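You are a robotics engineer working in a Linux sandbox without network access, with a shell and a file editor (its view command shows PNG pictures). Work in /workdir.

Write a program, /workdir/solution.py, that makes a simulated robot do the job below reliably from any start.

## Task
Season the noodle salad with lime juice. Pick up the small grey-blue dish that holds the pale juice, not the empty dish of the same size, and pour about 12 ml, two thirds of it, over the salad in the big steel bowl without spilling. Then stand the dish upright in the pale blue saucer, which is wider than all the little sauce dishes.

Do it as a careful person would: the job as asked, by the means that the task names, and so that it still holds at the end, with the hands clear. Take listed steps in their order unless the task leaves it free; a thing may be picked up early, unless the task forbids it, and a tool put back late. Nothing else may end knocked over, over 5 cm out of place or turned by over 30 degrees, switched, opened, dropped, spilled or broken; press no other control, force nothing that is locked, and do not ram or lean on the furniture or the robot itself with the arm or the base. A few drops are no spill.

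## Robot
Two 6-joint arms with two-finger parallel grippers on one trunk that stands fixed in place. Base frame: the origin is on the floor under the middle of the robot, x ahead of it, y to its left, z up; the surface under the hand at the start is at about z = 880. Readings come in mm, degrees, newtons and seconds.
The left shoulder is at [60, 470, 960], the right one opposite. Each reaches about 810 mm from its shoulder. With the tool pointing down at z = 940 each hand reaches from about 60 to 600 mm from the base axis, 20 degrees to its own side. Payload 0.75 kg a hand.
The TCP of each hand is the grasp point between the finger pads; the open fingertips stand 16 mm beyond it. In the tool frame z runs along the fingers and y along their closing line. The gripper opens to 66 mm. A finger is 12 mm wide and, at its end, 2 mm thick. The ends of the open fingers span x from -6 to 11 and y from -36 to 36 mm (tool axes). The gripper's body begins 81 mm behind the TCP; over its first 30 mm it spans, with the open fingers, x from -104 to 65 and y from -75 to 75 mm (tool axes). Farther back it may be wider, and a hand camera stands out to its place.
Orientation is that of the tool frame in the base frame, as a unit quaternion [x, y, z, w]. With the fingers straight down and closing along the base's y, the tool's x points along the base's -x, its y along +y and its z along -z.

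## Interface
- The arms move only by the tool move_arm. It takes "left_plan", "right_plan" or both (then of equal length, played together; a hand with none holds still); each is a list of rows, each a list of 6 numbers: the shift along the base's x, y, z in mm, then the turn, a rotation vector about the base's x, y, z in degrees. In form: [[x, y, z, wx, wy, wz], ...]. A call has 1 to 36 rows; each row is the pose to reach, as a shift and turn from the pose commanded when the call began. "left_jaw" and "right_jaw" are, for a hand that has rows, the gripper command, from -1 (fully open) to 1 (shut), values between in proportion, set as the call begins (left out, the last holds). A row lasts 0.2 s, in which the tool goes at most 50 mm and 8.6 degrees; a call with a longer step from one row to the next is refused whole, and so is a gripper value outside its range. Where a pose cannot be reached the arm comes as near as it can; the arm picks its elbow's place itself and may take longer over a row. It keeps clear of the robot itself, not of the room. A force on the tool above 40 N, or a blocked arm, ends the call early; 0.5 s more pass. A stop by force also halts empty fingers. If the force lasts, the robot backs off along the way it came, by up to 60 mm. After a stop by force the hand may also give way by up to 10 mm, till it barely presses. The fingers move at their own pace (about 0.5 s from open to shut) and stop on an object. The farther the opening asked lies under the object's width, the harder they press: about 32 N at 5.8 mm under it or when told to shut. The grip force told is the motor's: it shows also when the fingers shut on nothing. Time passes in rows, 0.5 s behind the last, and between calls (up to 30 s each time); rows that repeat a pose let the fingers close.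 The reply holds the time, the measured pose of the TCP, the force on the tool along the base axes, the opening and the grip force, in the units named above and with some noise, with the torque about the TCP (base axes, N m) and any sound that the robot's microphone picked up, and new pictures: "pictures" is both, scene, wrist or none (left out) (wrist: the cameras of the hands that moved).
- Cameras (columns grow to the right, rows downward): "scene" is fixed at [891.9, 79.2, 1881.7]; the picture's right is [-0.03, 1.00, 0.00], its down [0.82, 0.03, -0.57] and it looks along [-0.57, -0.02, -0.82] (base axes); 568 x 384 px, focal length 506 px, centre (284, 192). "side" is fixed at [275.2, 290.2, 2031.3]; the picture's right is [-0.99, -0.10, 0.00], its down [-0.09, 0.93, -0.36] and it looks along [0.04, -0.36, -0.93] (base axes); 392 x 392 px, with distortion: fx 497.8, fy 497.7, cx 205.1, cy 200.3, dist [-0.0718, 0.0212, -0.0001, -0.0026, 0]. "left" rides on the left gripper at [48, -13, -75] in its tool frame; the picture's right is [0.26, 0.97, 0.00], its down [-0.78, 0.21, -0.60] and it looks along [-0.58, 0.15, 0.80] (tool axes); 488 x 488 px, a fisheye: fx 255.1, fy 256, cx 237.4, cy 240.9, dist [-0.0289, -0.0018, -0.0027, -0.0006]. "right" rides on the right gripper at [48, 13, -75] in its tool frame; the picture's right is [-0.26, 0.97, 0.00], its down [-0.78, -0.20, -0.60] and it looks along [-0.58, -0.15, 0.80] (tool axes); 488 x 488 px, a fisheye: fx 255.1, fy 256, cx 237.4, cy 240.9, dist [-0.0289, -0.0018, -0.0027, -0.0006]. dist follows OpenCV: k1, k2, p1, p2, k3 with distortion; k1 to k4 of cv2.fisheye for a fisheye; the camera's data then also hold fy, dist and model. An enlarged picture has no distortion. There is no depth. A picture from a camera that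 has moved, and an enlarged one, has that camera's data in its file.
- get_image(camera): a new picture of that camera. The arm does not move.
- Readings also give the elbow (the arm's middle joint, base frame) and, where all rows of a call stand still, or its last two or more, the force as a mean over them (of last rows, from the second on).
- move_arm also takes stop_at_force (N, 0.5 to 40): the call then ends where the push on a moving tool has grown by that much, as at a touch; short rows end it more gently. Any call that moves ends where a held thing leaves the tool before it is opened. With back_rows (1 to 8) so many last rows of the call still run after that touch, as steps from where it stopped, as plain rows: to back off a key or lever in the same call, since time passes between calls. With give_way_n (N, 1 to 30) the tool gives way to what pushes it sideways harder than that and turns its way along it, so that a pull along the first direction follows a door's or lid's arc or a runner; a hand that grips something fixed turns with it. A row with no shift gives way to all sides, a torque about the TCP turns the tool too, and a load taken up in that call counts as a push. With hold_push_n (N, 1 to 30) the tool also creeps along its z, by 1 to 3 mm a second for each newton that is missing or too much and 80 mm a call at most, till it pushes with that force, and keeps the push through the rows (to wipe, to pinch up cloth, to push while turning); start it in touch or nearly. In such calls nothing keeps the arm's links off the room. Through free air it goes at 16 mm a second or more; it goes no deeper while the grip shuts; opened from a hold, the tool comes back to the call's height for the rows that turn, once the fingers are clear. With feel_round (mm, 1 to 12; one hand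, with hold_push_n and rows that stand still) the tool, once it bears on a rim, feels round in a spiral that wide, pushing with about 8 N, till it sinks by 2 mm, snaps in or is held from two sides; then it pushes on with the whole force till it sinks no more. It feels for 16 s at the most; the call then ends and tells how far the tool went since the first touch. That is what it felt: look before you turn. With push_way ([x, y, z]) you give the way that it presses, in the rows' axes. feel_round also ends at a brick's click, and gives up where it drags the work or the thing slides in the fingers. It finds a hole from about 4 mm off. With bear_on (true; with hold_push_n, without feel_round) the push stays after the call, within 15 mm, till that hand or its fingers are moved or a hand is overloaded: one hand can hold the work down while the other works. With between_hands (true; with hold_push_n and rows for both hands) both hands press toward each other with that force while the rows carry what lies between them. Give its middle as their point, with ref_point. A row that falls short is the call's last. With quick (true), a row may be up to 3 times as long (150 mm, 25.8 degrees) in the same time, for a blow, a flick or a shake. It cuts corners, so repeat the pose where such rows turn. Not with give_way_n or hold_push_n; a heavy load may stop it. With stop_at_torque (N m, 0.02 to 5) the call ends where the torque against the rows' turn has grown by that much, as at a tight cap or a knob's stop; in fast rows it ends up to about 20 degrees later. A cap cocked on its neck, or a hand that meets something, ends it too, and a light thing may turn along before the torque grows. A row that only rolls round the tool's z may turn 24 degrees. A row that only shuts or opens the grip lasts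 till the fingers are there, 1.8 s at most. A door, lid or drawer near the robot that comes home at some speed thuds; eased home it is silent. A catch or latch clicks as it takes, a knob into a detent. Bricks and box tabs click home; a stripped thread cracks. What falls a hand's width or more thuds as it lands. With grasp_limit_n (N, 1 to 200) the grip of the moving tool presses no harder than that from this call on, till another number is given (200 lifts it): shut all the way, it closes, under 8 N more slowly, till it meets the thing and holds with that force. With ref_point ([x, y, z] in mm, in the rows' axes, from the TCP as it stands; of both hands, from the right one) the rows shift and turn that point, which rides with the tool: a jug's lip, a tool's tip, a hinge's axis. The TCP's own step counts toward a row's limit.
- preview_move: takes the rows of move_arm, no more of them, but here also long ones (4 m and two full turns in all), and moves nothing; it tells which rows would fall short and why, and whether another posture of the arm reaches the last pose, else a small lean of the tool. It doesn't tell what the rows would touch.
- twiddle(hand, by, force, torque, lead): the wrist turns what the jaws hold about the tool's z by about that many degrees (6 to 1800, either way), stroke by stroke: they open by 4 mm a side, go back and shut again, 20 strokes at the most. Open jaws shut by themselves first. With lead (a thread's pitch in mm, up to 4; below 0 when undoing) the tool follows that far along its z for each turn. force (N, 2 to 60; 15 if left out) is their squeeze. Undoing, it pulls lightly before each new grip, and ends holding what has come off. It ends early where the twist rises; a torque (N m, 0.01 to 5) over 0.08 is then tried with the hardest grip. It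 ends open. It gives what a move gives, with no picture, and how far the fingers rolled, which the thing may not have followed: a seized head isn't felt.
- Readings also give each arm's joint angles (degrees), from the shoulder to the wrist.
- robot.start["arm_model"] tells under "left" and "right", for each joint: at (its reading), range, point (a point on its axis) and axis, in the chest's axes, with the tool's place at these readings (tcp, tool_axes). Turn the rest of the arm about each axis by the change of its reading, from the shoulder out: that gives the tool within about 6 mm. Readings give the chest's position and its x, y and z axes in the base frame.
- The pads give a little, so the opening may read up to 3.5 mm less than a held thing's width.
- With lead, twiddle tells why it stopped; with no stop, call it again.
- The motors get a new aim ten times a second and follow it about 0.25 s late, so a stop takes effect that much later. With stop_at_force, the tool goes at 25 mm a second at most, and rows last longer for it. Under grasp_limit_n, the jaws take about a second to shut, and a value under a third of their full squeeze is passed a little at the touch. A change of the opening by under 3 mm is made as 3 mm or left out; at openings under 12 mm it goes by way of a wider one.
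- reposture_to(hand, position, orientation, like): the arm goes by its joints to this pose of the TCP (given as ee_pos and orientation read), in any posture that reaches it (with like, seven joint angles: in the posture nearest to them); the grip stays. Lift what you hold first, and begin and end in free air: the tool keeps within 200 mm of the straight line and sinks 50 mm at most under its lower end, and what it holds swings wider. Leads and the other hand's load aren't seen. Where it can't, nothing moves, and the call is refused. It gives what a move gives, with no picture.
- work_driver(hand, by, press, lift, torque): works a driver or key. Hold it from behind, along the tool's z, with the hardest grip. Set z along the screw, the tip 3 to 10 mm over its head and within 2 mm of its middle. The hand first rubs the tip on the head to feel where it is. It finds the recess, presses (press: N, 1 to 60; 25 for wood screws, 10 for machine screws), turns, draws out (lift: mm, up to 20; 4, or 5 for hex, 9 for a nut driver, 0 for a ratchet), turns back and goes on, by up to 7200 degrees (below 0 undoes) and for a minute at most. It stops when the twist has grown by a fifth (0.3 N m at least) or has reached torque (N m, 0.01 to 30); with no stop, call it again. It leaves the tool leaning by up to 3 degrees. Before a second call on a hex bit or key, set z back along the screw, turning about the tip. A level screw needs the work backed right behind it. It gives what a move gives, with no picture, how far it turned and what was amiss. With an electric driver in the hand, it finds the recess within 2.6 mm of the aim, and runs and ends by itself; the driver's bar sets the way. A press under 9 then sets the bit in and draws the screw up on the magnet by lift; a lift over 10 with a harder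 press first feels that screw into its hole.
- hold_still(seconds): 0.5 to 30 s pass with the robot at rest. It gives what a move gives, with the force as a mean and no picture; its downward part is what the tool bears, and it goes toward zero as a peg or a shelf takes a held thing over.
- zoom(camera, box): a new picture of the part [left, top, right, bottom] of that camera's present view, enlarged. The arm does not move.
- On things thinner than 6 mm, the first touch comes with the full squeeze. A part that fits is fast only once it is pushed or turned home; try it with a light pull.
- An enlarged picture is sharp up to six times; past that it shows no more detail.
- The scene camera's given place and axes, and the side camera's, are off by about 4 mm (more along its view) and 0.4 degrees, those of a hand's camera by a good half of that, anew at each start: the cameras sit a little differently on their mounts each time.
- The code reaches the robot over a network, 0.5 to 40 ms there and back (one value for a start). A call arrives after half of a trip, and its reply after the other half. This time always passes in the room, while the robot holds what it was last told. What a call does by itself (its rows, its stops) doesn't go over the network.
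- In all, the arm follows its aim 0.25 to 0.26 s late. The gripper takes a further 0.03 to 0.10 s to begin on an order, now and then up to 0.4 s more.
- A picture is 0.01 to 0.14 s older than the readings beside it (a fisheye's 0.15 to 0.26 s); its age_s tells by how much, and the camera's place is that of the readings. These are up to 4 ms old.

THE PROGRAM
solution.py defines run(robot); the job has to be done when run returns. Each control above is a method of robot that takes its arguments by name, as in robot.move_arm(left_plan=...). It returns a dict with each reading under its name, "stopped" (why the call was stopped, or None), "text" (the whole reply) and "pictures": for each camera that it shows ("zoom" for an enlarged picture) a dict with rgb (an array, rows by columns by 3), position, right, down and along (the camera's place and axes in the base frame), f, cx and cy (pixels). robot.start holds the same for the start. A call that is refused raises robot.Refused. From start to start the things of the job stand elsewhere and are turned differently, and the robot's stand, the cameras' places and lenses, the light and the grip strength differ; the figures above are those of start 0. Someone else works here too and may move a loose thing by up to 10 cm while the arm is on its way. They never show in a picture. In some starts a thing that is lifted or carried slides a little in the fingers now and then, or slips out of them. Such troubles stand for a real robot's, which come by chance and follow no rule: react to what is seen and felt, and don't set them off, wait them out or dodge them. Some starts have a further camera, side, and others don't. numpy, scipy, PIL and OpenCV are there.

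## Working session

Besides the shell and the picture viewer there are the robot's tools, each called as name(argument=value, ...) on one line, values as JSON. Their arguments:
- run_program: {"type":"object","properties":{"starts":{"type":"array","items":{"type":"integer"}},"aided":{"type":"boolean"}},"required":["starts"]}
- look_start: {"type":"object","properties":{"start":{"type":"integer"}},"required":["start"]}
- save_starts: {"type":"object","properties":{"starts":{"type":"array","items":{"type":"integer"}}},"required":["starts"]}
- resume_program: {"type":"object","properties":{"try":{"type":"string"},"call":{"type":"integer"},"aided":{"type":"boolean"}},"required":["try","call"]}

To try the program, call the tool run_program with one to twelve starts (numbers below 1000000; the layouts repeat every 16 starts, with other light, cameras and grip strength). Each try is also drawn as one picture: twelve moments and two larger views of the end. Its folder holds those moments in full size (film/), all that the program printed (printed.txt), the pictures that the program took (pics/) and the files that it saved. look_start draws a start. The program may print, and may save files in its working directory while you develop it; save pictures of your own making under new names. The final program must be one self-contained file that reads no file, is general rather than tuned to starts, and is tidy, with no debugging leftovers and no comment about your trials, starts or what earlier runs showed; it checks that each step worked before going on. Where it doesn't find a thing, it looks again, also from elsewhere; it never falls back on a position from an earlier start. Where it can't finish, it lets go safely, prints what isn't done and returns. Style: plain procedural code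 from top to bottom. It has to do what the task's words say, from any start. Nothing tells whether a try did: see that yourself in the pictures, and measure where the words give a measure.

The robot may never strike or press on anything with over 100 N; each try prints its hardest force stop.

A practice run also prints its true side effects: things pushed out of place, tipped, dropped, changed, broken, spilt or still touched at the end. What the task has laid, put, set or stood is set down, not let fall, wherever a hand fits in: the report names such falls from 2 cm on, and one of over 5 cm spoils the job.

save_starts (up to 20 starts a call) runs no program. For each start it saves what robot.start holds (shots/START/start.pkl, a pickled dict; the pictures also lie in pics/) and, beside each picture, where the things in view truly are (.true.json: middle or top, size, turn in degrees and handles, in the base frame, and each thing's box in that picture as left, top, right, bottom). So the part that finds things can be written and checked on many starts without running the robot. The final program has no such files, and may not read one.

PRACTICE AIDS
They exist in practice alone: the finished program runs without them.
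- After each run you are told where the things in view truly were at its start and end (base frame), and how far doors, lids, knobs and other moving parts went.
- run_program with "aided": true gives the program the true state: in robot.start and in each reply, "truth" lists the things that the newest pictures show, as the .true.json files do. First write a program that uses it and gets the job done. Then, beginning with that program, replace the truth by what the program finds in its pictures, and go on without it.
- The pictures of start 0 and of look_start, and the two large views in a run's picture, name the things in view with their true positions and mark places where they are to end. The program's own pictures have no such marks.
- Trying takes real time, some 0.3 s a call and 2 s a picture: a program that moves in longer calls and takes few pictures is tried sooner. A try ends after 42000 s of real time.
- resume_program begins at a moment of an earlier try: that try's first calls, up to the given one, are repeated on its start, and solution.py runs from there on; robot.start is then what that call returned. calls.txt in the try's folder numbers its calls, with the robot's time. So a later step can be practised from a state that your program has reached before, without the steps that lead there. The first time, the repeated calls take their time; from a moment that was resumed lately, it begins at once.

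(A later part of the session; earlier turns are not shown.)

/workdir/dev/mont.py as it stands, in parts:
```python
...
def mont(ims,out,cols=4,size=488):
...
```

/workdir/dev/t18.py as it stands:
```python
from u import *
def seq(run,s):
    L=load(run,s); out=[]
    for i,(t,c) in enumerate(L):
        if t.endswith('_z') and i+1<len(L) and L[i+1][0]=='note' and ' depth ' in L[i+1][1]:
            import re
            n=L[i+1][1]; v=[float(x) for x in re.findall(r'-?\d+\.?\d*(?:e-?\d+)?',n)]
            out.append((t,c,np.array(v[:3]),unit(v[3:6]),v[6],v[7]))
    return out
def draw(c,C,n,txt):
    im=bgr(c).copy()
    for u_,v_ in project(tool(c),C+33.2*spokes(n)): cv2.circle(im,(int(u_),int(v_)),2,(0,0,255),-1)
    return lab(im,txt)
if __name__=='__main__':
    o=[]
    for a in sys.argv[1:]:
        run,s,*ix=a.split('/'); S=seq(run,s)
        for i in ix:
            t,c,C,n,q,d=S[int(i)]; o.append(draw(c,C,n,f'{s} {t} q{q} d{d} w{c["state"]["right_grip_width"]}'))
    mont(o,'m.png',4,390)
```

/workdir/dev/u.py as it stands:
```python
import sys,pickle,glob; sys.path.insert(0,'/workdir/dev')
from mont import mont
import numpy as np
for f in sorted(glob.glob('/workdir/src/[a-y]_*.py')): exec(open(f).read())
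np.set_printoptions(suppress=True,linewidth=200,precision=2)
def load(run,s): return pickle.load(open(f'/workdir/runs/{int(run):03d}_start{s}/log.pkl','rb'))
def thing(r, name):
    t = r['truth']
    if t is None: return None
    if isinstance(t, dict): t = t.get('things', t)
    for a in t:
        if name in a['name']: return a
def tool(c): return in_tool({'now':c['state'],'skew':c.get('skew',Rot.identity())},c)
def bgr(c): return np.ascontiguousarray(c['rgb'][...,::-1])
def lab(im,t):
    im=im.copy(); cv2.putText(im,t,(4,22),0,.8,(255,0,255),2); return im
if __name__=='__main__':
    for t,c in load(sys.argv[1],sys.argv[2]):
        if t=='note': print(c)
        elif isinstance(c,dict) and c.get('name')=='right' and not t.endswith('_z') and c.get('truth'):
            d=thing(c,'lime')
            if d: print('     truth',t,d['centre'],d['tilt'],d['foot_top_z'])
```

run_program(starts=[100,101,102,103,104,105,106,107,108,109,113,114])

```text
start 100: the program ran to its end; ended at 251 s after 221 calls; force stops 0; side effects: something was spilt; picture: runs/021_start100/film.png
truly, at the start (base frame, mm): grey-blue dish of lime juice middle [351.0, -346.0, 893.0], turned 131.0 degrees; big steel salad bowl middle [360.0, 20.0, 929.0], turned -90.0 degrees; saucer top [555.0, -269.0, 884.0], turned -90.0 degrees; slice of tomato middle [307.0, -58.0, 926.0], turned -90.0 degrees; crumb of minced pork middle [372.0, -62.0, 914.0], turned -87.0 degrees; strip of chilli middle [369.0, -59.0, 909.0], turned -73.0 degrees; slice of tomato middle [313.0, -32.0, 914.0], turned -92.0 degrees; pinch of chopped herbs middle [328.0, -43.0, 903.0], turned -90.0 degrees; strip of chilli middle [285.0, -26.0, 918.0], turned -78.0 degrees; pinch of chopped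 herbs middle [366.0, -46.0, 903.0], turned -90.0 degrees; slice of tomato middle [335.0, -21.0, 917.0], turned -91.0 degrees; pinch of chopped herbs middle [304.0, -24.0, 903.0], turned -90.0 degrees; pinch of chopped herbs middle [402.0, -38.0, 903.0], turned -90.0 degrees; pale blue saucer middle [555.0, -269.0, 891.0], turned -90.0 degrees; pinch of chopped herbs middle [345.0, -20.0, 903.0], turned -91.0 degrees; strip of chilli middle [370.0, -14.0, 913.0], turned -83.0 degrees
truly, at the end (base frame, mm): grey-blue dish of lime juice middle [548.0, -270.0, 898.0], turned 147.0 degrees; big steel salad bowl middle [360.0, 20.0, 929.0], turned -90.0 degrees; saucer top [555.0, -269.0, 884.0], turned -90.0 degrees; pale blue saucer middle [555.0, -269.0, 891.0], turned -90.0 degrees; strip of chilli middle [683.0, -268.0, 896.0], turned -88.0 degrees; half onion middle [634.0, -165.0, 895.0], turned -90.0 degrees; lilac dish of chilli strips middle [684.0, -278.0, 890.0], turned -90.0 degrees; strip of chilli middle [690.0, -271.0, 895.0], turned -89.0 degrees; strip of chilli middle [707.0, -283.0, 901.0], turned -90.0 degrees; strip of chilli middle [707.0, -287.0, 899.0], turned -91.0 degrees; half onion middle [626.0, -74.0, 895.0], turned -90.0 degrees; strip of chilli middle [399.0, -37.0, 910.0], turned -86.0 degrees; top drawer middle [439.0, -165.0, 764.0], slid to 0.0 (shut 0.0, open 475.0); pinch of chopped herbs middle [403.0, -38.0, 903.0], turned -89.0 degrees; pinch of chopped herbs middle [366.0, -40.0, 907.0], turned -90.0 degrees; red cutting mat middle [630.0, -64.0, 881.0], turned -92.0 degrees
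truly, parts that move: top drawer slides from 0 (shut) to 475 (open) mm: 0 at the start, 0 to 0 on the way, 0 at the end
Not done as asked: 97% of the juice seem to be poured, not two thirds.
The dish stands in the saucer.

start 101: the program ran to its end; ended at 160 s after 180 calls; force stops 0; side effects: none; picture: runs/021_start101/film.png
truly, at the start (base frame, mm): grey-blue dish of lime juice middle [335.0, -281.0, 893.0], turned -12.0 degrees; big steel salad bowl middle [360.0, 20.0, 929.0], turned -90.0 degrees; saucer top [555.0, -269.0, 884.0], turned -90.0 degrees; slice of tomato middle [307.0, -58.0, 926.0], turned -90.0 degrees; crumb of minced pork middle [372.0, -62.0, 914.0], turned -87.0 degrees; crumb of minced pork middle [361.0, -57.0, 911.0], turned -86.0 degrees; strip of chilli middle [369.0, -59.0, 909.0], turned -73.0 degrees; crumb of minced pork middle [352.0, -54.0, 910.0], turned -90.0 degrees; slice of tomato middle [313.0, -32.0, 914.0], turned -92.0 degrees; strip of chilli middle [285.0, -26.0, 918.0], turned -78.0 degrees; pinch of chopped herbs middle [328.0, -43.0, 903.0], turned -90.0 degrees; pinch of chopped herbs middle [366.0, -46.0, 903.0], turned -90.0 degrees; crumb of minced pork middle [382.0, -43.0, 911.0], turned -90.0 degrees; slice of tomato middle [335.0, -21.0, 917.0], turned -91.0 degrees; pale blue saucer middle [555.0, -269.0, 891.0], turned -90.0 degrees; pinch of chopped herbs middle [304.0, -24.0, 903.0], turned -90.0 degrees
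truly, at the end (base frame, mm): grey-blue dish of lime juice middle [554.0, -269.0, 898.0], turned -72.0 degrees; big steel salad bowl middle [360.0, 20.0, 929.0], turned -90.0 degrees; saucer top [555.0, -269.0, 884.0], turned -90.0 degrees; pale blue saucer middle [555.0, -269.0, 891.0], turned -90.0 degrees; half onion middle [634.0, -165.0, 895.0], turned -90.0 degrees; strip of chilli middle [683.0, -268.0, 896.0], turned -88.0 degrees; lilac dish of chilli strips middle [684.0, -277.0, 890.0], turned -90.0 degrees; strip of chilli middle [690.0, -270.0, 895.0], turned -89.0 degrees; strip of chilli middle [707.0, -283.0, 901.0], turned -90.0 degrees; strip of chilli middle [707.0, -287.0, 899.0], turned -91.0 degrees; crumb of minced pork middle [399.0, -54.0, 913.0], turned 65.0 degrees; crumb of minced pork middle [382.0, -59.0, 911.0], turned 26.0 degrees; strip of chilli middle [386.0, -54.0, 910.0], turned 100.0 degrees; half onion middle [626.0, -74.0, 895.0], turned -90.0 degrees; crumb of minced pork middle [359.0, -65.0, 912.0], turned 34.0 degrees; crumb of minced pork middle [367.0, -57.0, 911.0], turned -170.0 degrees
Poured 78% of the juice over the salad.
The dish stands in the saucer.

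start 102: the program ran to its end; ended at 164 s after 138 calls; force stops 0; side effects: none; picture: runs/021_start102/film.png
truly, at the start (base frame, mm): grey-blue dish of lime juice middle [321.0, -335.0, 893.0], turned -172.0 degrees; big steel salad bowl middle [360.0, 20.0, 929.0], turned -90.0 degrees; saucer top [555.0, -269.0, 884.0], turned -90.0 degrees; slice of tomato middle [307.0, -58.0, 926.0], turned -90.0 degrees; crumb of minced pork middle [372.0, -62.0, 914.0], turned -87.0 degrees; crumb of minced pork middle [361.0, -57.0, 911.0], turned -86.0 degrees; crumb of minced pork middle [352.0, -54.0, 910.0], turned -90.0 degrees; strip of chilli middle [369.0, -59.0, 909.0], turned -73.0 degrees; slice of tomato middle [313.0, -32.0, 914.0], turned -92.0 degrees; strip of chilli middle [285.0, -26.0, 918.0], turned -78.0 degrees; pinch of chopped herbs middle [328.0, -43.0, 903.0], turned -90.0 degrees; pinch of chopped herbs middle [366.0, -46.0, 903.0], turned -90.0 degrees; crumb of minced pork middle [382.0, -43.0, 911.0], turned -90.0 degrees; slice of tomato middle [335.0, -21.0, 917.0], turned -91.0 degrees; pinch of chopped herbs middle [304.0, -24.0, 903.0], turned -90.0 degrees; pinch of chopped herbs middle [345.0, -20.0, 903.0], turned -91.0 degrees
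truly, at the end (base frame, mm): grey-blue dish of lime juice middle [553.0, -270.0, 898.0], turned 125.0 degrees; big steel salad bowl middle [360.0, 20.0, 929.0], turned -90.0 degrees; saucer top [552.0, -270.0, 884.0], turned -90.0 degrees; pale blue saucer middle [552.0, -271.0, 891.0], turned -90.0 degrees; half onion middle [634.0, -165.0, 895.0], turned -90.0 degrees; strip of chilli middle [683.0, -268.0, 896.0], turned -88.0 degrees; lilac dish of chilli strips middle [684.0, -278.0, 890.0], turned -90.0 degrees; strip of chilli middle [690.0, -271.0, 895.0], turned -89.0 degrees; strip of chilli middle [707.0, -283.0, 901.0], turned -90.0 degrees; strip of chilli middle [707.0, -287.0, 899.0], turned -91.0 degrees; crumb of minced pork middle [375.0, -63.0, 913.0], turned 139.0 degrees; strip of chilli middle [375.0, -54.0, 909.0], turned -60.0 degrees; half onion middle [626.0, -74.0, 895.0], turned -90.0 degrees; crumb of minced pork middle [390.0, -44.0, 911.0], turned -41.0 degrees; crumb of minced pork middle [365.0, -52.0, 910.0], turned 52.0 degrees; crumb of minced pork middle [353.0, -56.0, 910.0], turned -130.0 degrees
truly, parts that move: top drawer slides from 0 (shut) to 475 (open) mm: 0 at the start, 0 to 0 on the way, 0 at the end
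Poured 59% of the juice over the salad.
The dish stands in the saucer.

start 103: the program ran to its end; ended at 113 s after 97 calls; force stops 0; side effects: none; picture: runs/021_start103/film.png
truly, at the start (base frame, mm): grey-blue dish of lime juice middle [300.0, -156.0, 893.0], turned 78.0 degrees; big steel salad bowl middle [360.0, 70.0, 929.0], turned -90.0 degrees; saucer top [555.0, -219.0, 884.0], turned -90.0 degrees; slice of tomato middle [307.0, -8.0, 926.0], turned -90.0 degrees; crumb of minced pork middle [372.0, -12.0, 914.0], turned -87.0 degrees; crumb of minced pork middle [361.0, -7.0, 911.0], turned -86.0 degrees; crumb of minced pork middle [352.0, -4.0, 910.0], turned -90.0 degrees; strip of chilli middle [369.0, -9.0, 909.0], turned -73.0 degrees; slice of tomato middle [313.0, 18.0, 914.0], turned -92.0 degrees; strip of chilli middle [285.0, 24.0, 918.0], turned -78.0 degrees; pinch of chopped herbs middle [328.0, 7.0, 903.0], turned -90.0 degrees; pinch of chopped herbs middle [366.0, 4.0, 903.0], turned -90.0 degrees; crumb of minced pork middle [382.0, 7.0, 911.0], turned -90.0 degrees; slice of tomato middle [335.0, 29.0, 917.0], turned -91.0 degrees; pinch of chopped herbs middle [304.0, 26.0, 903.0], turned -90.0 degrees; crumb of minced pork middle [289.0, 47.0, 910.0], turned -89.0 degrees
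truly, at the end (base frame, mm): grey-blue dish of lime juice middle [555.0, -218.0, 898.0], turned 33.0 degrees; big steel salad bowl middle [360.0, 70.0, 929.0], turned -90.0 degrees; saucer top [555.0, -220.0, 884.0], turned -90.0 degrees; pale blue saucer middle [555.0, -220.0, 891.0], turned -90.0 degrees; strip of chilli middle [683.0, -218.0, 896.0], turned -88.0 degrees; half onion middle [634.0, -115.0, 895.0], turned -90.0 degrees; lilac dish of chilli strips middle [684.0, -228.0, 890.0], turned -90.0 degrees; strip of chilli middle [690.0, -221.0, 895.0], turned -89.0 degrees; strip of chilli middle [707.0, -233.0, 901.0], turned -90.0 degrees; strip of chilli middle [707.0, -237.0, 899.0], turned -91.0 degrees; half onion middle [626.0, -24.0, 895.0], turned -90.0 degrees; crumb of minced pork middle [371.0, -12.0, 911.0], turned -104.0 degrees; crumb of minced pork middle [386.0, 1.0, 911.0], turned 48.0 degrees; pinch of chopped herbs middle [408.0, 7.0, 910.0], turned -103.0 degrees; strip of chilli middle [363.0, -8.0, 910.0], turned 86.0 degrees; top drawer middle [439.0, -115.0, 764.0], slid to 0.0 (shut 0.0, open 475.0)
truly, parts that move: top drawer slides from 0 (shut) to 475 (open) mm: 0 at the start, 0 to 0 on the way, 0 at the end
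Poured 62% of the juice over the salad.
The dish stands in the saucer.

start 104: the program ran to its end; ended at 118 s after 99 calls; force stops 0; side effects: none; picture: runs/021_start104/film.png
truly, at the start (base frame, mm): grey-blue dish of lime juice middle [394.0, -148.0, 893.0], turned 19.0 degrees; big steel salad bowl middle [360.0, 70.0, 929.0], turned -90.0 degrees; saucer top [555.0, -219.0, 884.0], turned -90.0 degrees; slice of tomato middle [307.0, -8.0, 926.0], turned -90.0 degrees; crumb of minced pork middle [372.0, -12.0, 914.0], turned -87.0 degrees; crumb of minced pork middle [352.0, -4.0, 910.0], turned -90.0 degrees; strip of chilli middle [369.0, -9.0, 909.0], turned -73.0 degrees; slice of tomato middle [313.0, 18.0, 914.0], turned -92.0 degrees; strip of chilli middle [285.0, 24.0, 918.0], turned -78.0 degrees; pinch of chopped herbs middle [328.0, 7.0, 903.0], turned -90.0 degrees; pinch of chopped herbs middle [366.0, 4.0, 903.0], turned -90.0 degrees; slice of tomato middle [335.0, 29.0, 917.0], turned -91.0 degrees; pinch of chopped herbs middle [304.0, 26.0, 903.0], turned -90.0 degrees; pinch of chopped herbs middle [345.0, 30.0, 903.0], turned -91.0 degrees; crumb of minced pork middle [289.0, 47.0, 910.0], turned -89.0 degrees; strip of chilli middle [370.0, 36.0, 913.0], turned -83.0 degrees
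truly, at the end (base frame, mm): grey-blue dish of lime juice middle [559.0, -218.0, 898.0], turned -50.0 degrees; big steel salad bowl middle [360.0, 70.0, 929.0], turned -90.0 degrees; saucer top [555.0, -219.0, 884.0], turned -90.0 degrees; pale blue saucer middle [555.0, -219.0, 891.0], turned -90.0 degrees; strip of chilli middle [683.0, -218.0, 896.0], turned -88.0 degrees; half onion middle [634.0, -115.0, 895.0], turned -90.0 degrees; lilac dish of chilli strips middle [684.0, -227.0, 890.0], turned -90.0 degrees; strip of chilli middle [690.0, -220.0, 895.0], turned -89.0 degrees; strip of chilli middle [707.0, -233.0, 901.0], turned -90.0 degrees; strip of chilli middle [707.0, -237.0, 899.0], turned -91.0 degrees; half onion middle [626.0, -24.0, 895.0], turned -90.0 degrees; strip of chilli middle [385.0, -5.0, 908.0], turned -44.0 degrees; crumb of minced pork middle [387.0, 4.0, 911.0], turned -9.0 degrees; red cutting mat middle [630.0, -14.0, 881.0], turned -92.0 degrees; pinch of chopped herbs middle [361.0, -3.0, 910.0], turned -72.0 degrees; crumb of minced pork middle [339.0, -13.0, 913.0], turned -80.0 degrees
Poured 65% of the juice over the salad.
The dish stands in the saucer.

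start 105: the program ran to its end; ended at 113 s after 97 calls; force stops 0; side effects: chilli strip was pushed out of place; herbs was pushed out of place; tomato slice was pushed out of place; chilli strip was pushed out of place; picture: runs/021_start105/film.png
truly, at the start (base frame, mm): grey-blue dish of lime juice middle [422.0, -161.0, 893.0], turned 101.0 degrees; big steel salad bowl middle [360.0, 120.0, 929.0], turned -90.0 degrees; saucer top [555.0, -169.0, 884.0], turned -90.0 degrees; slice of tomato middle [307.0, 42.0, 926.0], turned -90.0 degrees; strip of chilli middle [285.0, 74.0, 918.0], turned -78.0 degrees; crumb of minced pork middle [372.0, 38.0, 914.0], turned -87.0 degrees; crumb of minced pork middle [361.0, 43.0, 911.0], turned -86.0 degrees; slice of tomato middle [313.0, 68.0, 914.0], turned -92.0 degrees; crumb of minced pork middle [352.0, 46.0, 910.0], turned -90.0 degrees; strip of chilli middle [369.0, 41.0, 909.0], turned -73.0 degrees; pinch of chopped herbs middle [328.0, 57.0, 903.0], turned -90.0 degrees; slice of tomato middle [335.0, 79.0, 917.0], turned -91.0 degrees; pinch of chopped herbs middle [366.0, 54.0, 903.0], turned -90.0 degrees; pinch of chopped herbs middle [304.0, 76.0, 903.0], turned -90.0 degrees; pinch of chopped herbs middle [345.0, 80.0, 903.0], turned -91.0 degrees; strip of chilli middle [370.0, 86.0, 913.0], turned -83.0 degrees
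truly, at the end (base frame, mm): grey-blue dish of lime juice middle [553.0, -170.0, 898.0], turned 35.0 degrees; big steel salad bowl middle [360.0, 120.0, 929.0], turned -90.0 degrees; saucer top [553.0, -172.0, 884.0], turned -89.0 degrees; pale blue saucer middle [553.0, -172.0, 891.0], turned -89.0 degrees; strip of chilli middle [683.0, -168.0, 896.0], turned -88.0 degrees; lilac dish of chilli strips middle [684.0, -178.0, 890.0], turned -90.0 degrees; strip of chilli middle [690.0, -171.0, 895.0], turned -89.0 degrees; half onion middle [634.0, -65.0, 895.0], turned -90.0 degrees; strip of chilli middle [707.0, -183.0, 901.0], turned -90.0 degrees; strip of chilli middle [707.0, -187.0, 899.0], turned -91.0 degrees; half onion middle [626.0, 26.0, 895.0], turned -90.0 degrees; crumb of minced pork middle [361.0, 39.0, 911.0], turned -96.0 degrees; red cutting mat middle [630.0, 36.0, 881.0], turned -92.0 degrees; strip of chilli middle [362.0, 45.0, 912.0], turned -27.0 degrees; pinch of chopped herbs middle [365.0, 54.0, 916.0], turned 51.0 degrees; pinch of chopped herbs middle [403.0, 61.0, 903.0], turned -89.0 degrees
Poured 69% of the juice over the salad.
The dish stands in the saucer.

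start 106: the program ran to its end; ended at 173 s after 181 calls; force stops 0; side effects: something was spilt; picture: runs/021_start106/film.png
truly, at the start (base frame, mm): grey-blue dish of lime juice middle [286.0, -82.0, 893.0], turned 154.0 degrees; big steel salad bowl middle [360.0, 120.0, 929.0], turned -90.0 degrees; saucer top [555.0, -169.0, 884.0], turned -90.0 degrees; slice of tomato middle [307.0, 42.0, 926.0], turned -90.0 degrees; strip of chilli middle [285.0, 74.0, 918.0], turned -78.0 degrees; crumb of minced pork middle [372.0, 38.0, 914.0], turned -87.0 degrees; crumb of minced pork middle [361.0, 43.0, 911.0], turned -86.0 degrees; crumb of minced pork middle [352.0, 46.0, 910.0], turned -90.0 degrees; slice of tomato middle [313.0, 68.0, 914.0], turned -92.0 degrees; strip of chilli middle [369.0, 41.0, 909.0], turned -73.0 degrees; pinch of chopped herbs middle [328.0, 57.0, 903.0], turned -90.0 degrees; slice of tomato middle [335.0, 79.0, 917.0], turned -91.0 degrees; pinch of chopped herbs middle [366.0, 54.0, 903.0], turned -90.0 degrees; pinch of chopped herbs middle [304.0, 76.0, 903.0], turned -90.0 degrees; crumb of minced pork middle [382.0, 57.0, 911.0], turned -90.0 degrees; pinch of chopped herbs middle [345.0, 80.0, 903.0], turned -91.0 degrees
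truly, at the end (base frame, mm): grey-blue dish of lime juice middle [554.0, -171.0, 898.0], turned 124.0 degrees; big steel salad bowl middle [360.0, 120.0, 929.0], turned -90.0 degrees; saucer top [553.0, -171.0, 884.0], turned -90.0 degrees; pale blue saucer middle [553.0, -171.0, 891.0], turned -90.0 degrees; strip of chilli middle [683.0, -168.0, 896.0], turned -88.0 degrees; half onion middle [634.0, -65.0, 895.0], turned -90.0 degrees; lilac dish of chilli strips middle [684.0, -178.0, 890.0], turned -90.0 degrees; strip of chilli middle [690.0, -171.0, 895.0], turned -89.0 degrees; strip of chilli middle [707.0, -183.0, 901.0], turned -90.0 degrees; strip of chilli middle [707.0, -187.0, 899.0], turned -91.0 degrees; crumb of minced pork middle [400.0, 48.0, 912.0], turned 6.0 degrees; half onion middle [626.0, 26.0, 895.0], turned -90.0 degrees; crumb of minced pork middle [367.0, 37.0, 911.0], turned 0.0 degrees; strip of chilli middle [360.0, 40.0, 909.0], turned 80.0 degrees; red cutting mat middle [630.0, 36.0, 881.0], turned -92.0 degrees; pinch of chopped herbs middle [388.0, 61.0, 913.0], turned 168.0 degrees
Not done as asked: 99% of the juice seem to be poured, not two thirds.
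The dish stands in the saucer.

start 107: the program ran to its end; ended at 224 s after 224 calls; force stops 0; side effects: spilled 4 ml or g; something was spilt; picture: runs/021_start107/film.png
truly, at the start (base frame, mm): grey-blue dish of lime juice middle [482.0, -290.0, 893.0], turned 88.0 degrees; big steel salad bowl middle [410.0, 20.0, 929.0], turned -90.0 degrees; saucer top [605.0, -269.0, 884.0], turned -90.0 degrees; slice of tomato middle [357.0, -58.0, 926.0], turned -90.0 degrees; crumb of minced pork middle [422.0, -62.0, 914.0], turned -87.0 degrees; strip of chilli middle [419.0, -59.0, 909.0], turned -73.0 degrees; slice of tomato middle [363.0, -32.0, 914.0], turned -92.0 degrees; strip of chilli middle [335.0, -26.0, 918.0], turned -78.0 degrees; pinch of chopped herbs middle [378.0, -43.0, 903.0], turned -90.0 degrees; pinch of chopped herbs middle [416.0, -46.0, 903.0], turned -90.0 degrees; slice of tomato middle [385.0, -21.0, 917.0], turned -91.0 degrees; pale blue saucer middle [605.0, -269.0, 891.0], turned -90.0 degrees; pinch of chopped herbs middle [354.0, -24.0, 903.0], turned -90.0 degrees; pinch of chopped herbs middle [395.0, -20.0, 903.0], turned -91.0 degrees; pinch of chopped herbs middle [452.0, -38.0, 903.0], turned -90.0 degrees; strip of chilli middle [420.0, -14.0, 913.0], turned -83.0 degrees
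truly, at the end (base frame, mm): grey-blue dish of lime juice middle [605.0, -268.0, 898.0], turned -42.0 degrees; big steel salad bowl middle [410.0, 20.0, 929.0], turned -90.0 degrees; saucer top [605.0, -270.0, 884.0], turned -90.0 degrees; pale blue saucer middle [605.0, -270.0, 891.0], turned -90.0 degrees; half onion middle [684.0, -165.0, 895.0], turned -90.0 degrees; strip of chilli middle [733.0, -268.0, 896.0], turned -88.0 degrees; lilac dish of chilli strips middle [734.0, -278.0, 890.0], turned -90.0 degrees; strip of chilli middle [740.0, -271.0, 895.0], turned -89.0 degrees; strip of chilli middle [757.0, -283.0, 901.0], turned -90.0 degrees; strip of chilli middle [757.0, -287.0, 899.0], turned -91.0 degrees; crumb of minced pork middle [419.0, -61.0, 910.0], turned -125.0 degrees; half onion middle [676.0, -74.0, 895.0], turned -90.0 degrees; strip of chilli middle [419.0, -57.0, 909.0], turned 90.0 degrees; pinch of chopped herbs middle [450.0, -40.0, 903.0], turned -92.0 degrees; red cutting mat middle [680.0, -64.0, 881.0], turned -92.0 degrees; pinch of chopped herbs middle [415.0, -47.0, 903.0], turned -91.0 degrees
Not done as asked: 100% of the juice seem to be poured, not two thirds.
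The dish stands in the saucer.

start 108: the program ran to its end; ended at 118 s after 100 calls; force stops 0; side effects: none; picture: runs/021_start108/film.png
truly, at the start (base frame, mm): grey-blue dish of lime juice middle [464.0, -142.0, 893.0], turned 178.0 degrees; big steel salad bowl middle [410.0, 70.0, 929.0], turned -90.0 degrees; saucer top [605.0, -219.0, 884.0], turned -90.0 degrees; slice of tomato middle [357.0, -8.0, 926.0], turned -90.0 degrees; strip of chilli middle [335.0, 24.0, 918.0], turned -78.0 degrees; slice of tomato middle [363.0, 18.0, 914.0], turned -92.0 degrees; crumb of minced pork middle [422.0, -12.0, 914.0], turned -87.0 degrees; crumb of minced pork middle [411.0, -7.0, 911.0], turned -86.0 degrees; crumb of minced pork middle [402.0, -4.0, 910.0], turned -90.0 degrees; strip of chilli middle [419.0, -9.0, 909.0], turned -73.0 degrees; pinch of chopped herbs middle [378.0, 7.0, 903.0], turned -90.0 degrees; slice of tomato middle [385.0, 29.0, 917.0], turned -91.0 degrees; pinch of chopped herbs middle [354.0, 26.0, 903.0], turned -90.0 degrees; pinch of chopped herbs middle [416.0, 4.0, 903.0], turned -90.0 degrees; pinch of chopped herbs middle [395.0, 30.0, 903.0], turned -91.0 degrees; strip of chilli middle [420.0, 36.0, 913.0], turned -83.0 degrees
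truly, at the end (base frame, mm): grey-blue dish of lime juice middle [602.0, -223.0, 898.0], turned 95.0 degrees; big steel salad bowl middle [410.0, 70.0, 929.0], turned -90.0 degrees; saucer top [601.0, -222.0, 884.0], turned -91.0 degrees; pale blue saucer middle [601.0, -222.0, 891.0], turned -91.0 degrees; strip of chilli middle [733.0, -218.0, 896.0], turned -88.0 degrees; half onion middle [684.0, -115.0, 895.0], turned -90.0 degrees; lilac dish of chilli strips middle [734.0, -227.0, 890.0], turned -90.0 degrees; strip of chilli middle [740.0, -220.0, 895.0], turned -89.0 degrees; strip of chilli middle [757.0, -233.0, 901.0], turned -90.0 degrees; strip of chilli middle [757.0, -237.0, 899.0], turned -91.0 degrees; half onion middle [676.0, -24.0, 895.0], turned -90.0 degrees; strip of chilli middle [406.0, -11.0, 910.0], turned -85.0 degrees; crumb of minced pork middle [415.0, -6.0, 912.0], turned -111.0 degrees; pinch of chopped herbs middle [454.0, 9.0, 905.0], turned -84.0 degrees; crumb of minced pork middle [414.0, 0.0, 911.0], turned -108.0 degrees; crumb of minced pork middle [405.0, -7.0, 911.0], turned -45.0 degrees
Poured 62% of the juice over the salad.
The dish stands in the saucer.

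start 109: the program ran to its end; ended at 119 s after 100 calls; force stops 0; side effects: none; picture: runs/021_start109/film.png
truly, at the start (base frame, mm): grey-blue dish of lime juice middle [432.0, -116.0, 893.0], turned 44.0 degrees; big steel salad bowl middle [360.0, 120.0, 929.0], turned -90.0 degrees; saucer top [555.0, -169.0, 884.0], turned -90.0 degrees; slice of tomato middle [307.0, 42.0, 926.0], turned -90.0 degrees; crumb of minced pork middle [372.0, 38.0, 914.0], turned -87.0 degrees; strip of chilli middle [369.0, 41.0, 909.0], turned -73.0 degrees; slice of tomato middle [313.0, 68.0, 914.0], turned -92.0 degrees; strip of chilli middle [285.0, 74.0, 918.0], turned -78.0 degrees; pinch of chopped herbs middle [328.0, 57.0, 903.0], turned -90.0 degrees; pinch of chopped herbs middle [366.0, 54.0, 903.0], turned -90.0 degrees; slice of tomato middle [357.0, 192.0, 915.0], turned -88.0 degrees; slice of tomato middle [350.0, 184.0, 919.0], turned -88.0 degrees; slice of tomato middle [335.0, 79.0, 917.0], turned -91.0 degrees; strip of chilli middle [391.0, 188.0, 917.0], turned -85.0 degrees; pale blue saucer middle [555.0, -169.0, 891.0], turned -90.0 degrees; pinch of chopped herbs middle [304.0, 76.0, 903.0], turned -90.0 degrees
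truly, at the end (base frame, mm): grey-blue dish of lime juice middle [555.0, -170.0, 898.0], turned -29.0 degrees; big steel salad bowl middle [360.0, 120.0, 929.0], turned -90.0 degrees; saucer top [554.0, -170.0, 884.0], turned -91.0 degrees; pale blue saucer middle [554.0, -170.0, 891.0], turned -91.0 degrees; strip of chilli middle [683.0, -168.0, 896.0], turned -88.0 degrees; lilac dish of chilli strips middle [684.0, -177.0, 890.0], turned -90.0 degrees; half onion middle [634.0, -65.0, 895.0], turned -90.0 degrees; strip of chilli middle [690.0, -170.0, 895.0], turned -89.0 degrees; strip of chilli middle [707.0, -183.0, 901.0], turned -90.0 degrees; strip of chilli middle [707.0, -187.0, 899.0], turned -91.0 degrees; half onion middle [626.0, 26.0, 895.0], turned -90.0 degrees; crumb of minced pork middle [378.0, 39.0, 911.0], turned 177.0 degrees; strip of chilli middle [372.0, 43.0, 912.0], turned -6.0 degrees; red cutting mat middle [630.0, 36.0, 881.0], turned -92.0 degrees; pinch of chopped herbs middle [404.0, 60.0, 904.0], turned -89.0 degrees; pinch of chopped herbs middle [364.0, 53.0, 903.0], turned -92.0 degrees
Poured 64% of the juice over the salad.
The dish stands in the saucer.

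start 113: the program ran to its end; ended at 144 s after 119 calls; force stops 0; side effects: none; picture: runs/021_start113/film.png
truly, at the start (base frame, mm): grey-blue dish of lime juice middle [329.0, -220.0, 893.0], turned -17.0 degrees; big steel salad bowl middle [360.0, 170.0, 929.0], turned -90.0 degrees; saucer top [555.0, -119.0, 884.0], turned -90.0 degrees; slice of tomato middle [357.0, 242.0, 915.0], turned -88.0 degrees; slice of tomato middle [350.0, 234.0, 919.0], turned -88.0 degrees; strip of chilli middle [391.0, 238.0, 917.0], turned -85.0 degrees; pinch of chopped herbs middle [352.0, 237.0, 903.0], turned -90.0 degrees; strip of chilli middle [347.0, 219.0, 916.0], turned -74.0 degrees; strip of chilli middle [397.0, 233.0, 916.0], turned -82.0 degrees; pinch of chopped herbs middle [314.0, 227.0, 910.0], turned -89.0 degrees; strip of chilli middle [381.0, 224.0, 919.0], turned -81.0 degrees; slice of tomato middle [388.0, 228.0, 911.0], turned -93.0 degrees; slice of tomato middle [355.0, 215.0, 910.0], turned -90.0 degrees; strip of chilli middle [389.0, 215.0, 917.0], turned -97.0 degrees; pinch of chopped herbs middle [392.0, 232.0, 903.0], turned -90.0 degrees; strip of chilli middle [356.0, 208.0, 914.0], turned -92.0 degrees
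truly, at the end (base frame, mm): grey-blue dish of lime juice middle [556.0, -117.0, 898.0], turned -65.0 degrees; big steel salad bowl middle [360.0, 170.0, 929.0], turned -90.0 degrees; saucer top [555.0, -119.0, 884.0], turned -90.0 degrees; pale blue saucer middle [555.0, -119.0, 891.0], turned -90.0 degrees; strip of chilli middle [683.0, -118.0, 896.0], turned -88.0 degrees; half onion middle [634.0, -15.0, 895.0], turned -90.0 degrees; lilac dish of chilli strips middle [684.0, -128.0, 890.0], turned -90.0 degrees; strip of chilli middle [690.0, -121.0, 895.0], turned -89.0 degrees; strip of chilli middle [707.0, -133.0, 901.0], turned -90.0 degrees; strip of chilli middle [707.0, -137.0, 899.0], turned -91.0 degrees; half onion middle [626.0, 76.0, 895.0], turned -90.0 degrees; crumb of minced pork middle [361.0, 86.0, 912.0], turned 108.0 degrees; strip of chilli middle [367.0, 91.0, 910.0], turned -9.0 degrees; top drawer middle [439.0, -15.0, 764.0], slid to 0.0 (shut 0.0, open 475.0); pinch of chopped herbs middle [369.0, 101.0, 913.0], turned -155.0 degrees; red cutting mat middle [630.0, 86.0, 881.0], turned -92.0 degrees
truly, parts that move: top drawer slides from 0 (shut) to 475 (open) mm: 0 at the start, 0 to 0 on the way, 0 at the end
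Poured 64% of the juice over the salad.
The dish stands in the saucer.

start 114: the program ran to its end; ended at 113 s after 98 calls; force stops 0; side effects: none; picture: runs/021_start114/film.png
truly, at the start (base frame, mm): grey-blue dish of lime juice middle [396.0, -143.0, 893.0], turned -139.0 degrees; big steel salad bowl middle [410.0, 70.0, 929.0], turned -90.0 degrees; saucer top [605.0, -219.0, 884.0], turned -90.0 degrees; slice of tomato middle [357.0, -8.0, 926.0], turned -90.0 degrees; strip of chilli middle [335.0, 24.0, 918.0], turned -78.0 degrees; slice of tomato middle [363.0, 18.0, 914.0], turned -92.0 degrees; strip of chilli middle [419.0, -9.0, 909.0], turned -73.0 degrees; pinch of chopped herbs middle [378.0, 7.0, 903.0], turned -90.0 degrees; slice of tomato middle [385.0, 29.0, 917.0], turned -91.0 degrees; pinch of chopped herbs middle [416.0, 4.0, 903.0], turned -90.0 degrees; pinch of chopped herbs middle [354.0, 26.0, 903.0], turned -90.0 degrees; pinch of chopped herbs middle [395.0, 30.0, 903.0], turned -91.0 degrees; strip of chilli middle [420.0, 36.0, 913.0], turned -83.0 degrees; slice of tomato middle [335.0, 74.0, 921.0], turned -80.0 degrees; pinch of chopped herbs middle [333.0, 60.0, 917.0], turned -88.0 degrees; pinch of chopped herbs middle [452.0, 12.0, 903.0], turned -90.0 degrees
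truly, at the end (base frame, mm): grey-blue dish of lime juice middle [599.0, -220.0, 897.0], turned 159.0 degrees; big steel salad bowl middle [410.0, 70.0, 929.0], turned -90.0 degrees; saucer top [602.0, -221.0, 884.0], turned -90.0 degrees; pale blue saucer middle [602.0, -221.0, 891.0], turned -90.0 degrees; strip of chilli middle [733.0, -218.0, 896.0], turned -88.0 degrees; half onion middle [684.0, -115.0, 895.0], turned -90.0 degrees; lilac dish of chilli strips middle [734.0, -228.0, 890.0], turned -90.0 degrees; strip of chilli middle [740.0, -221.0, 895.0], turned -89.0 degrees; strip of chilli middle [757.0, -233.0, 901.0], turned -90.0 degrees; strip of chilli middle [757.0, -237.0, 899.0], turned -91.0 degrees; crumb of minced pork middle [420.0, -11.0, 912.0], turned -91.0 degrees; half onion middle [676.0, -24.0, 895.0], turned -90.0 degrees; strip of chilli middle [422.0, -5.0, 910.0], turned -72.0 degrees; pinch of chopped herbs middle [453.0, 10.0, 903.0], turned -91.0 degrees; red cutting mat middle [680.0, -14.0, 881.0], turned -92.0 degrees; pinch of chopped herbs middle [417.0, 4.0, 903.0], turned -93.0 degrees
Poured 63% of the juice over the salad.
The dish stands in the saucer.
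```

```bash
cd /workdir/dev
python3 s.py 21 | sed 's/| END.*| END/| END/' | cut -c1-230; cat > t23.py <<'E'
from t18 import *
run=sys.argv[1];o=[]
for s in sys.argv[2:]:
    S=seq(run,s); k=[x for x in S if x[0]=='tip_z'][-4:]+[x for x in S if x[0]=='left_z'][:3]
    for t,c,C,n,q,d in k: o.append(lab(bgr(c),f"{s} {t[:4]} {c['state']['time_s']}"))
mont(o,'m.png',7,225)
E
python3 t23.py 21 100 101 106 107 104 105
```

```text
== 21/100 Not done as asked: 97% of the juice seem to be poured, not two thirds.
The dish stands in the saucer.
  depth sh15 in17 13 ba16 sh14 in15 12 ba11 15 sh20 in20 14 ti10 6 le8 10 6 9 wa5 0 do2
  tilt 1 12 19 22 26 30 33 | minq 0.48 | locs 12
   ! the dish slid in the fingers | ! the dish slid in the fingers | LEFT [0.7 6.1 0.1] of 21.1 at 0.2 | END [-4.1 -0.2 -3.5] tilt 3.8 q 0.73 juice [3.372, 0.047] of 21.1
== 21/101 Poured 78% of the juice over the salad.
The dish stands in the saucer.
  depth sh19 in19 ti19 le19 wa19 do18
  tilt 0 12 20 23 27 31 33 | minq 0.4 | locs 5
   LEFT [6.3 4.7 3.1] of 21.3 at 0.9 | END [-1.1 -0.1 -0.7] tilt 2.0 q 0.83 juice [6.363, 0.029] of 21.3
== 21/102 Poured 59% of the juice over the salad.
The dish stands in the saucer.
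  depth sh19 in18 ti19 le19 ba15 sh18 in18 wa18 do15
  tilt 1 12 19 22 26 30 34 | minq 0.42 | locs 8
   LEFT [8.6 8.6 8.6] of 21.1 at 0.5 | ! a pose is out of the arm's reach | END [ 1.2 0.6 -0.7] tilt 2.1 q 0.82 juice [7.355, 0.033] of 21.1
== 21/103 Poured 62% of the juice over the salad.
The dish stands in the saucer.
  depth sh19 in19 ti18 le18 wa18 do18
  tilt 1 11 19 23 27 30 34 | minq 0.51 | locs 5
   LEFT [7.8 7.9 7.7] of 20.9 at 0.9 | END [ 0.1 1.8 -0.3] tilt 1.7 q 0.92 juice [6.854, 0.035] of 20.9
== 21/104 Poured 65% of the juice over the salad.
The dish stands in the saucer.
  depth sh20 in19 ti20 le20 wa20 do20
  tilt 1 10 20 24 28 32 34 | minq 0.42 | locs 5
   LEFT [7.4 7.7 0.7] of 20.9 at 1.3 | END [ 3.4 1.5 -0.7] tilt 3.0 q 0.97 juice [0.963, 0.027] of 20.9
== 21/105 Poured 69% of the juice over the salad.
The dish stands in the saucer.
  depth sh22 in21 ti20 le20 wa20 do21
  tilt 0 12 19 23 27 30 34 | minq 0.49 | locs 5
   LEFT [6.5 6.5 6.5] of 21.3 at 0.5 | END [ 0.6 1.6 -0.7] tilt 2.0 q 0.65 juice [7.064, 0.035] of 21.3
== 21/106 Not done as asked: 99% of the juice seem to be poured, not two thirds.
The dish stands in the saucer.
  depth sh19 in18 ti18 le18 wa17 do16 18
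  tilt 0 12 19 21 24 28 32 34 | minq 0.28 | locs 6
   LEFT [0.2 2.7 0. ] of 21.1 at 0.6 | END [ 1. 0.7 -0.5] tilt 1.8 q 0.87 juice [0.012, 0.062] of 21.1
== 21/107 Not done as asked: 100% of the juice seem to be poured, not two thirds.
The dish stands in the saucer.
  depth sh19 in19 14 ti14 8 le2 wa2 sh17 in17 wa15 do16
  tilt 1 10 20 23 27 32 33 | minq 0.33 | locs 10
   LEFT [0. 0. 0.] of 21.3 at 0.4 | ! the dish slipped out of the fingers | ! the dish is no longer where it was seen | END [ 0.2 1.7 -0.6] tilt 2.2 q 0.84 juice [0.821, 0.057] of 21.3
== 21/108 Poured 62% of the juice over the salad.
The dish stands in the saucer.
  depth sh20 in18 ti19 le18 wa19 do19
  tilt 0 12 19 23 27 30 34 | minq 0.45 | locs 5
   LEFT [8.3 8.4 8.2] of 21.5 at 1.0 | END [ 1.3 -1. -0.5] tilt 1.7 q 0.85 juice [7.537, 0.039] of 21.5
== 21/109 Poured 64% of the juice over the salad.
The dish stands in the saucer.
  depth sh20 in21 ti20 le21 wa20 do20
  tilt 2 12 18 21 25 28 31 34 | minq 0.2 | locs 5
   LEFT [7.6 7.5 7.5] of 21.1 at 1.3 | END [ 0.9 0.1 -0.6] tilt 2.0 q 0.95 juice [6.21, 0.031] of 21.1
== 21/113 Poured 64% of the juice over the salad.
The dish stands in the saucer.
  depth sh19 in18 ti16 le17 wa16 do16
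  tilt 0 12 19 23 27 30 34 | minq 0.41 | locs 8
   ! the fingers are not astride the dish's wall | LEFT [7.5 7.6 7.7] of 21.3 at 1.8 | END [ 0.5 1.9 -0.6] tilt 1.8 q 0.75 juice [7.318, 0.037] of 21.3
== 21/114 Poured 63% of the juice over the salad.
The dish stands in the saucer.
  depth sh18 in18 ti17 le17 wa16 do15
  tilt 1 12 19 22 26 30 34 | minq 0.38 | locs 5
   LEFT [7.9 7.8 7.8] of 21.3 at 1.1 | END [-2.3 1.3 -0.9] tilt 0.3 q 0.77 juice [6.204, 0.029] of 21.3
```

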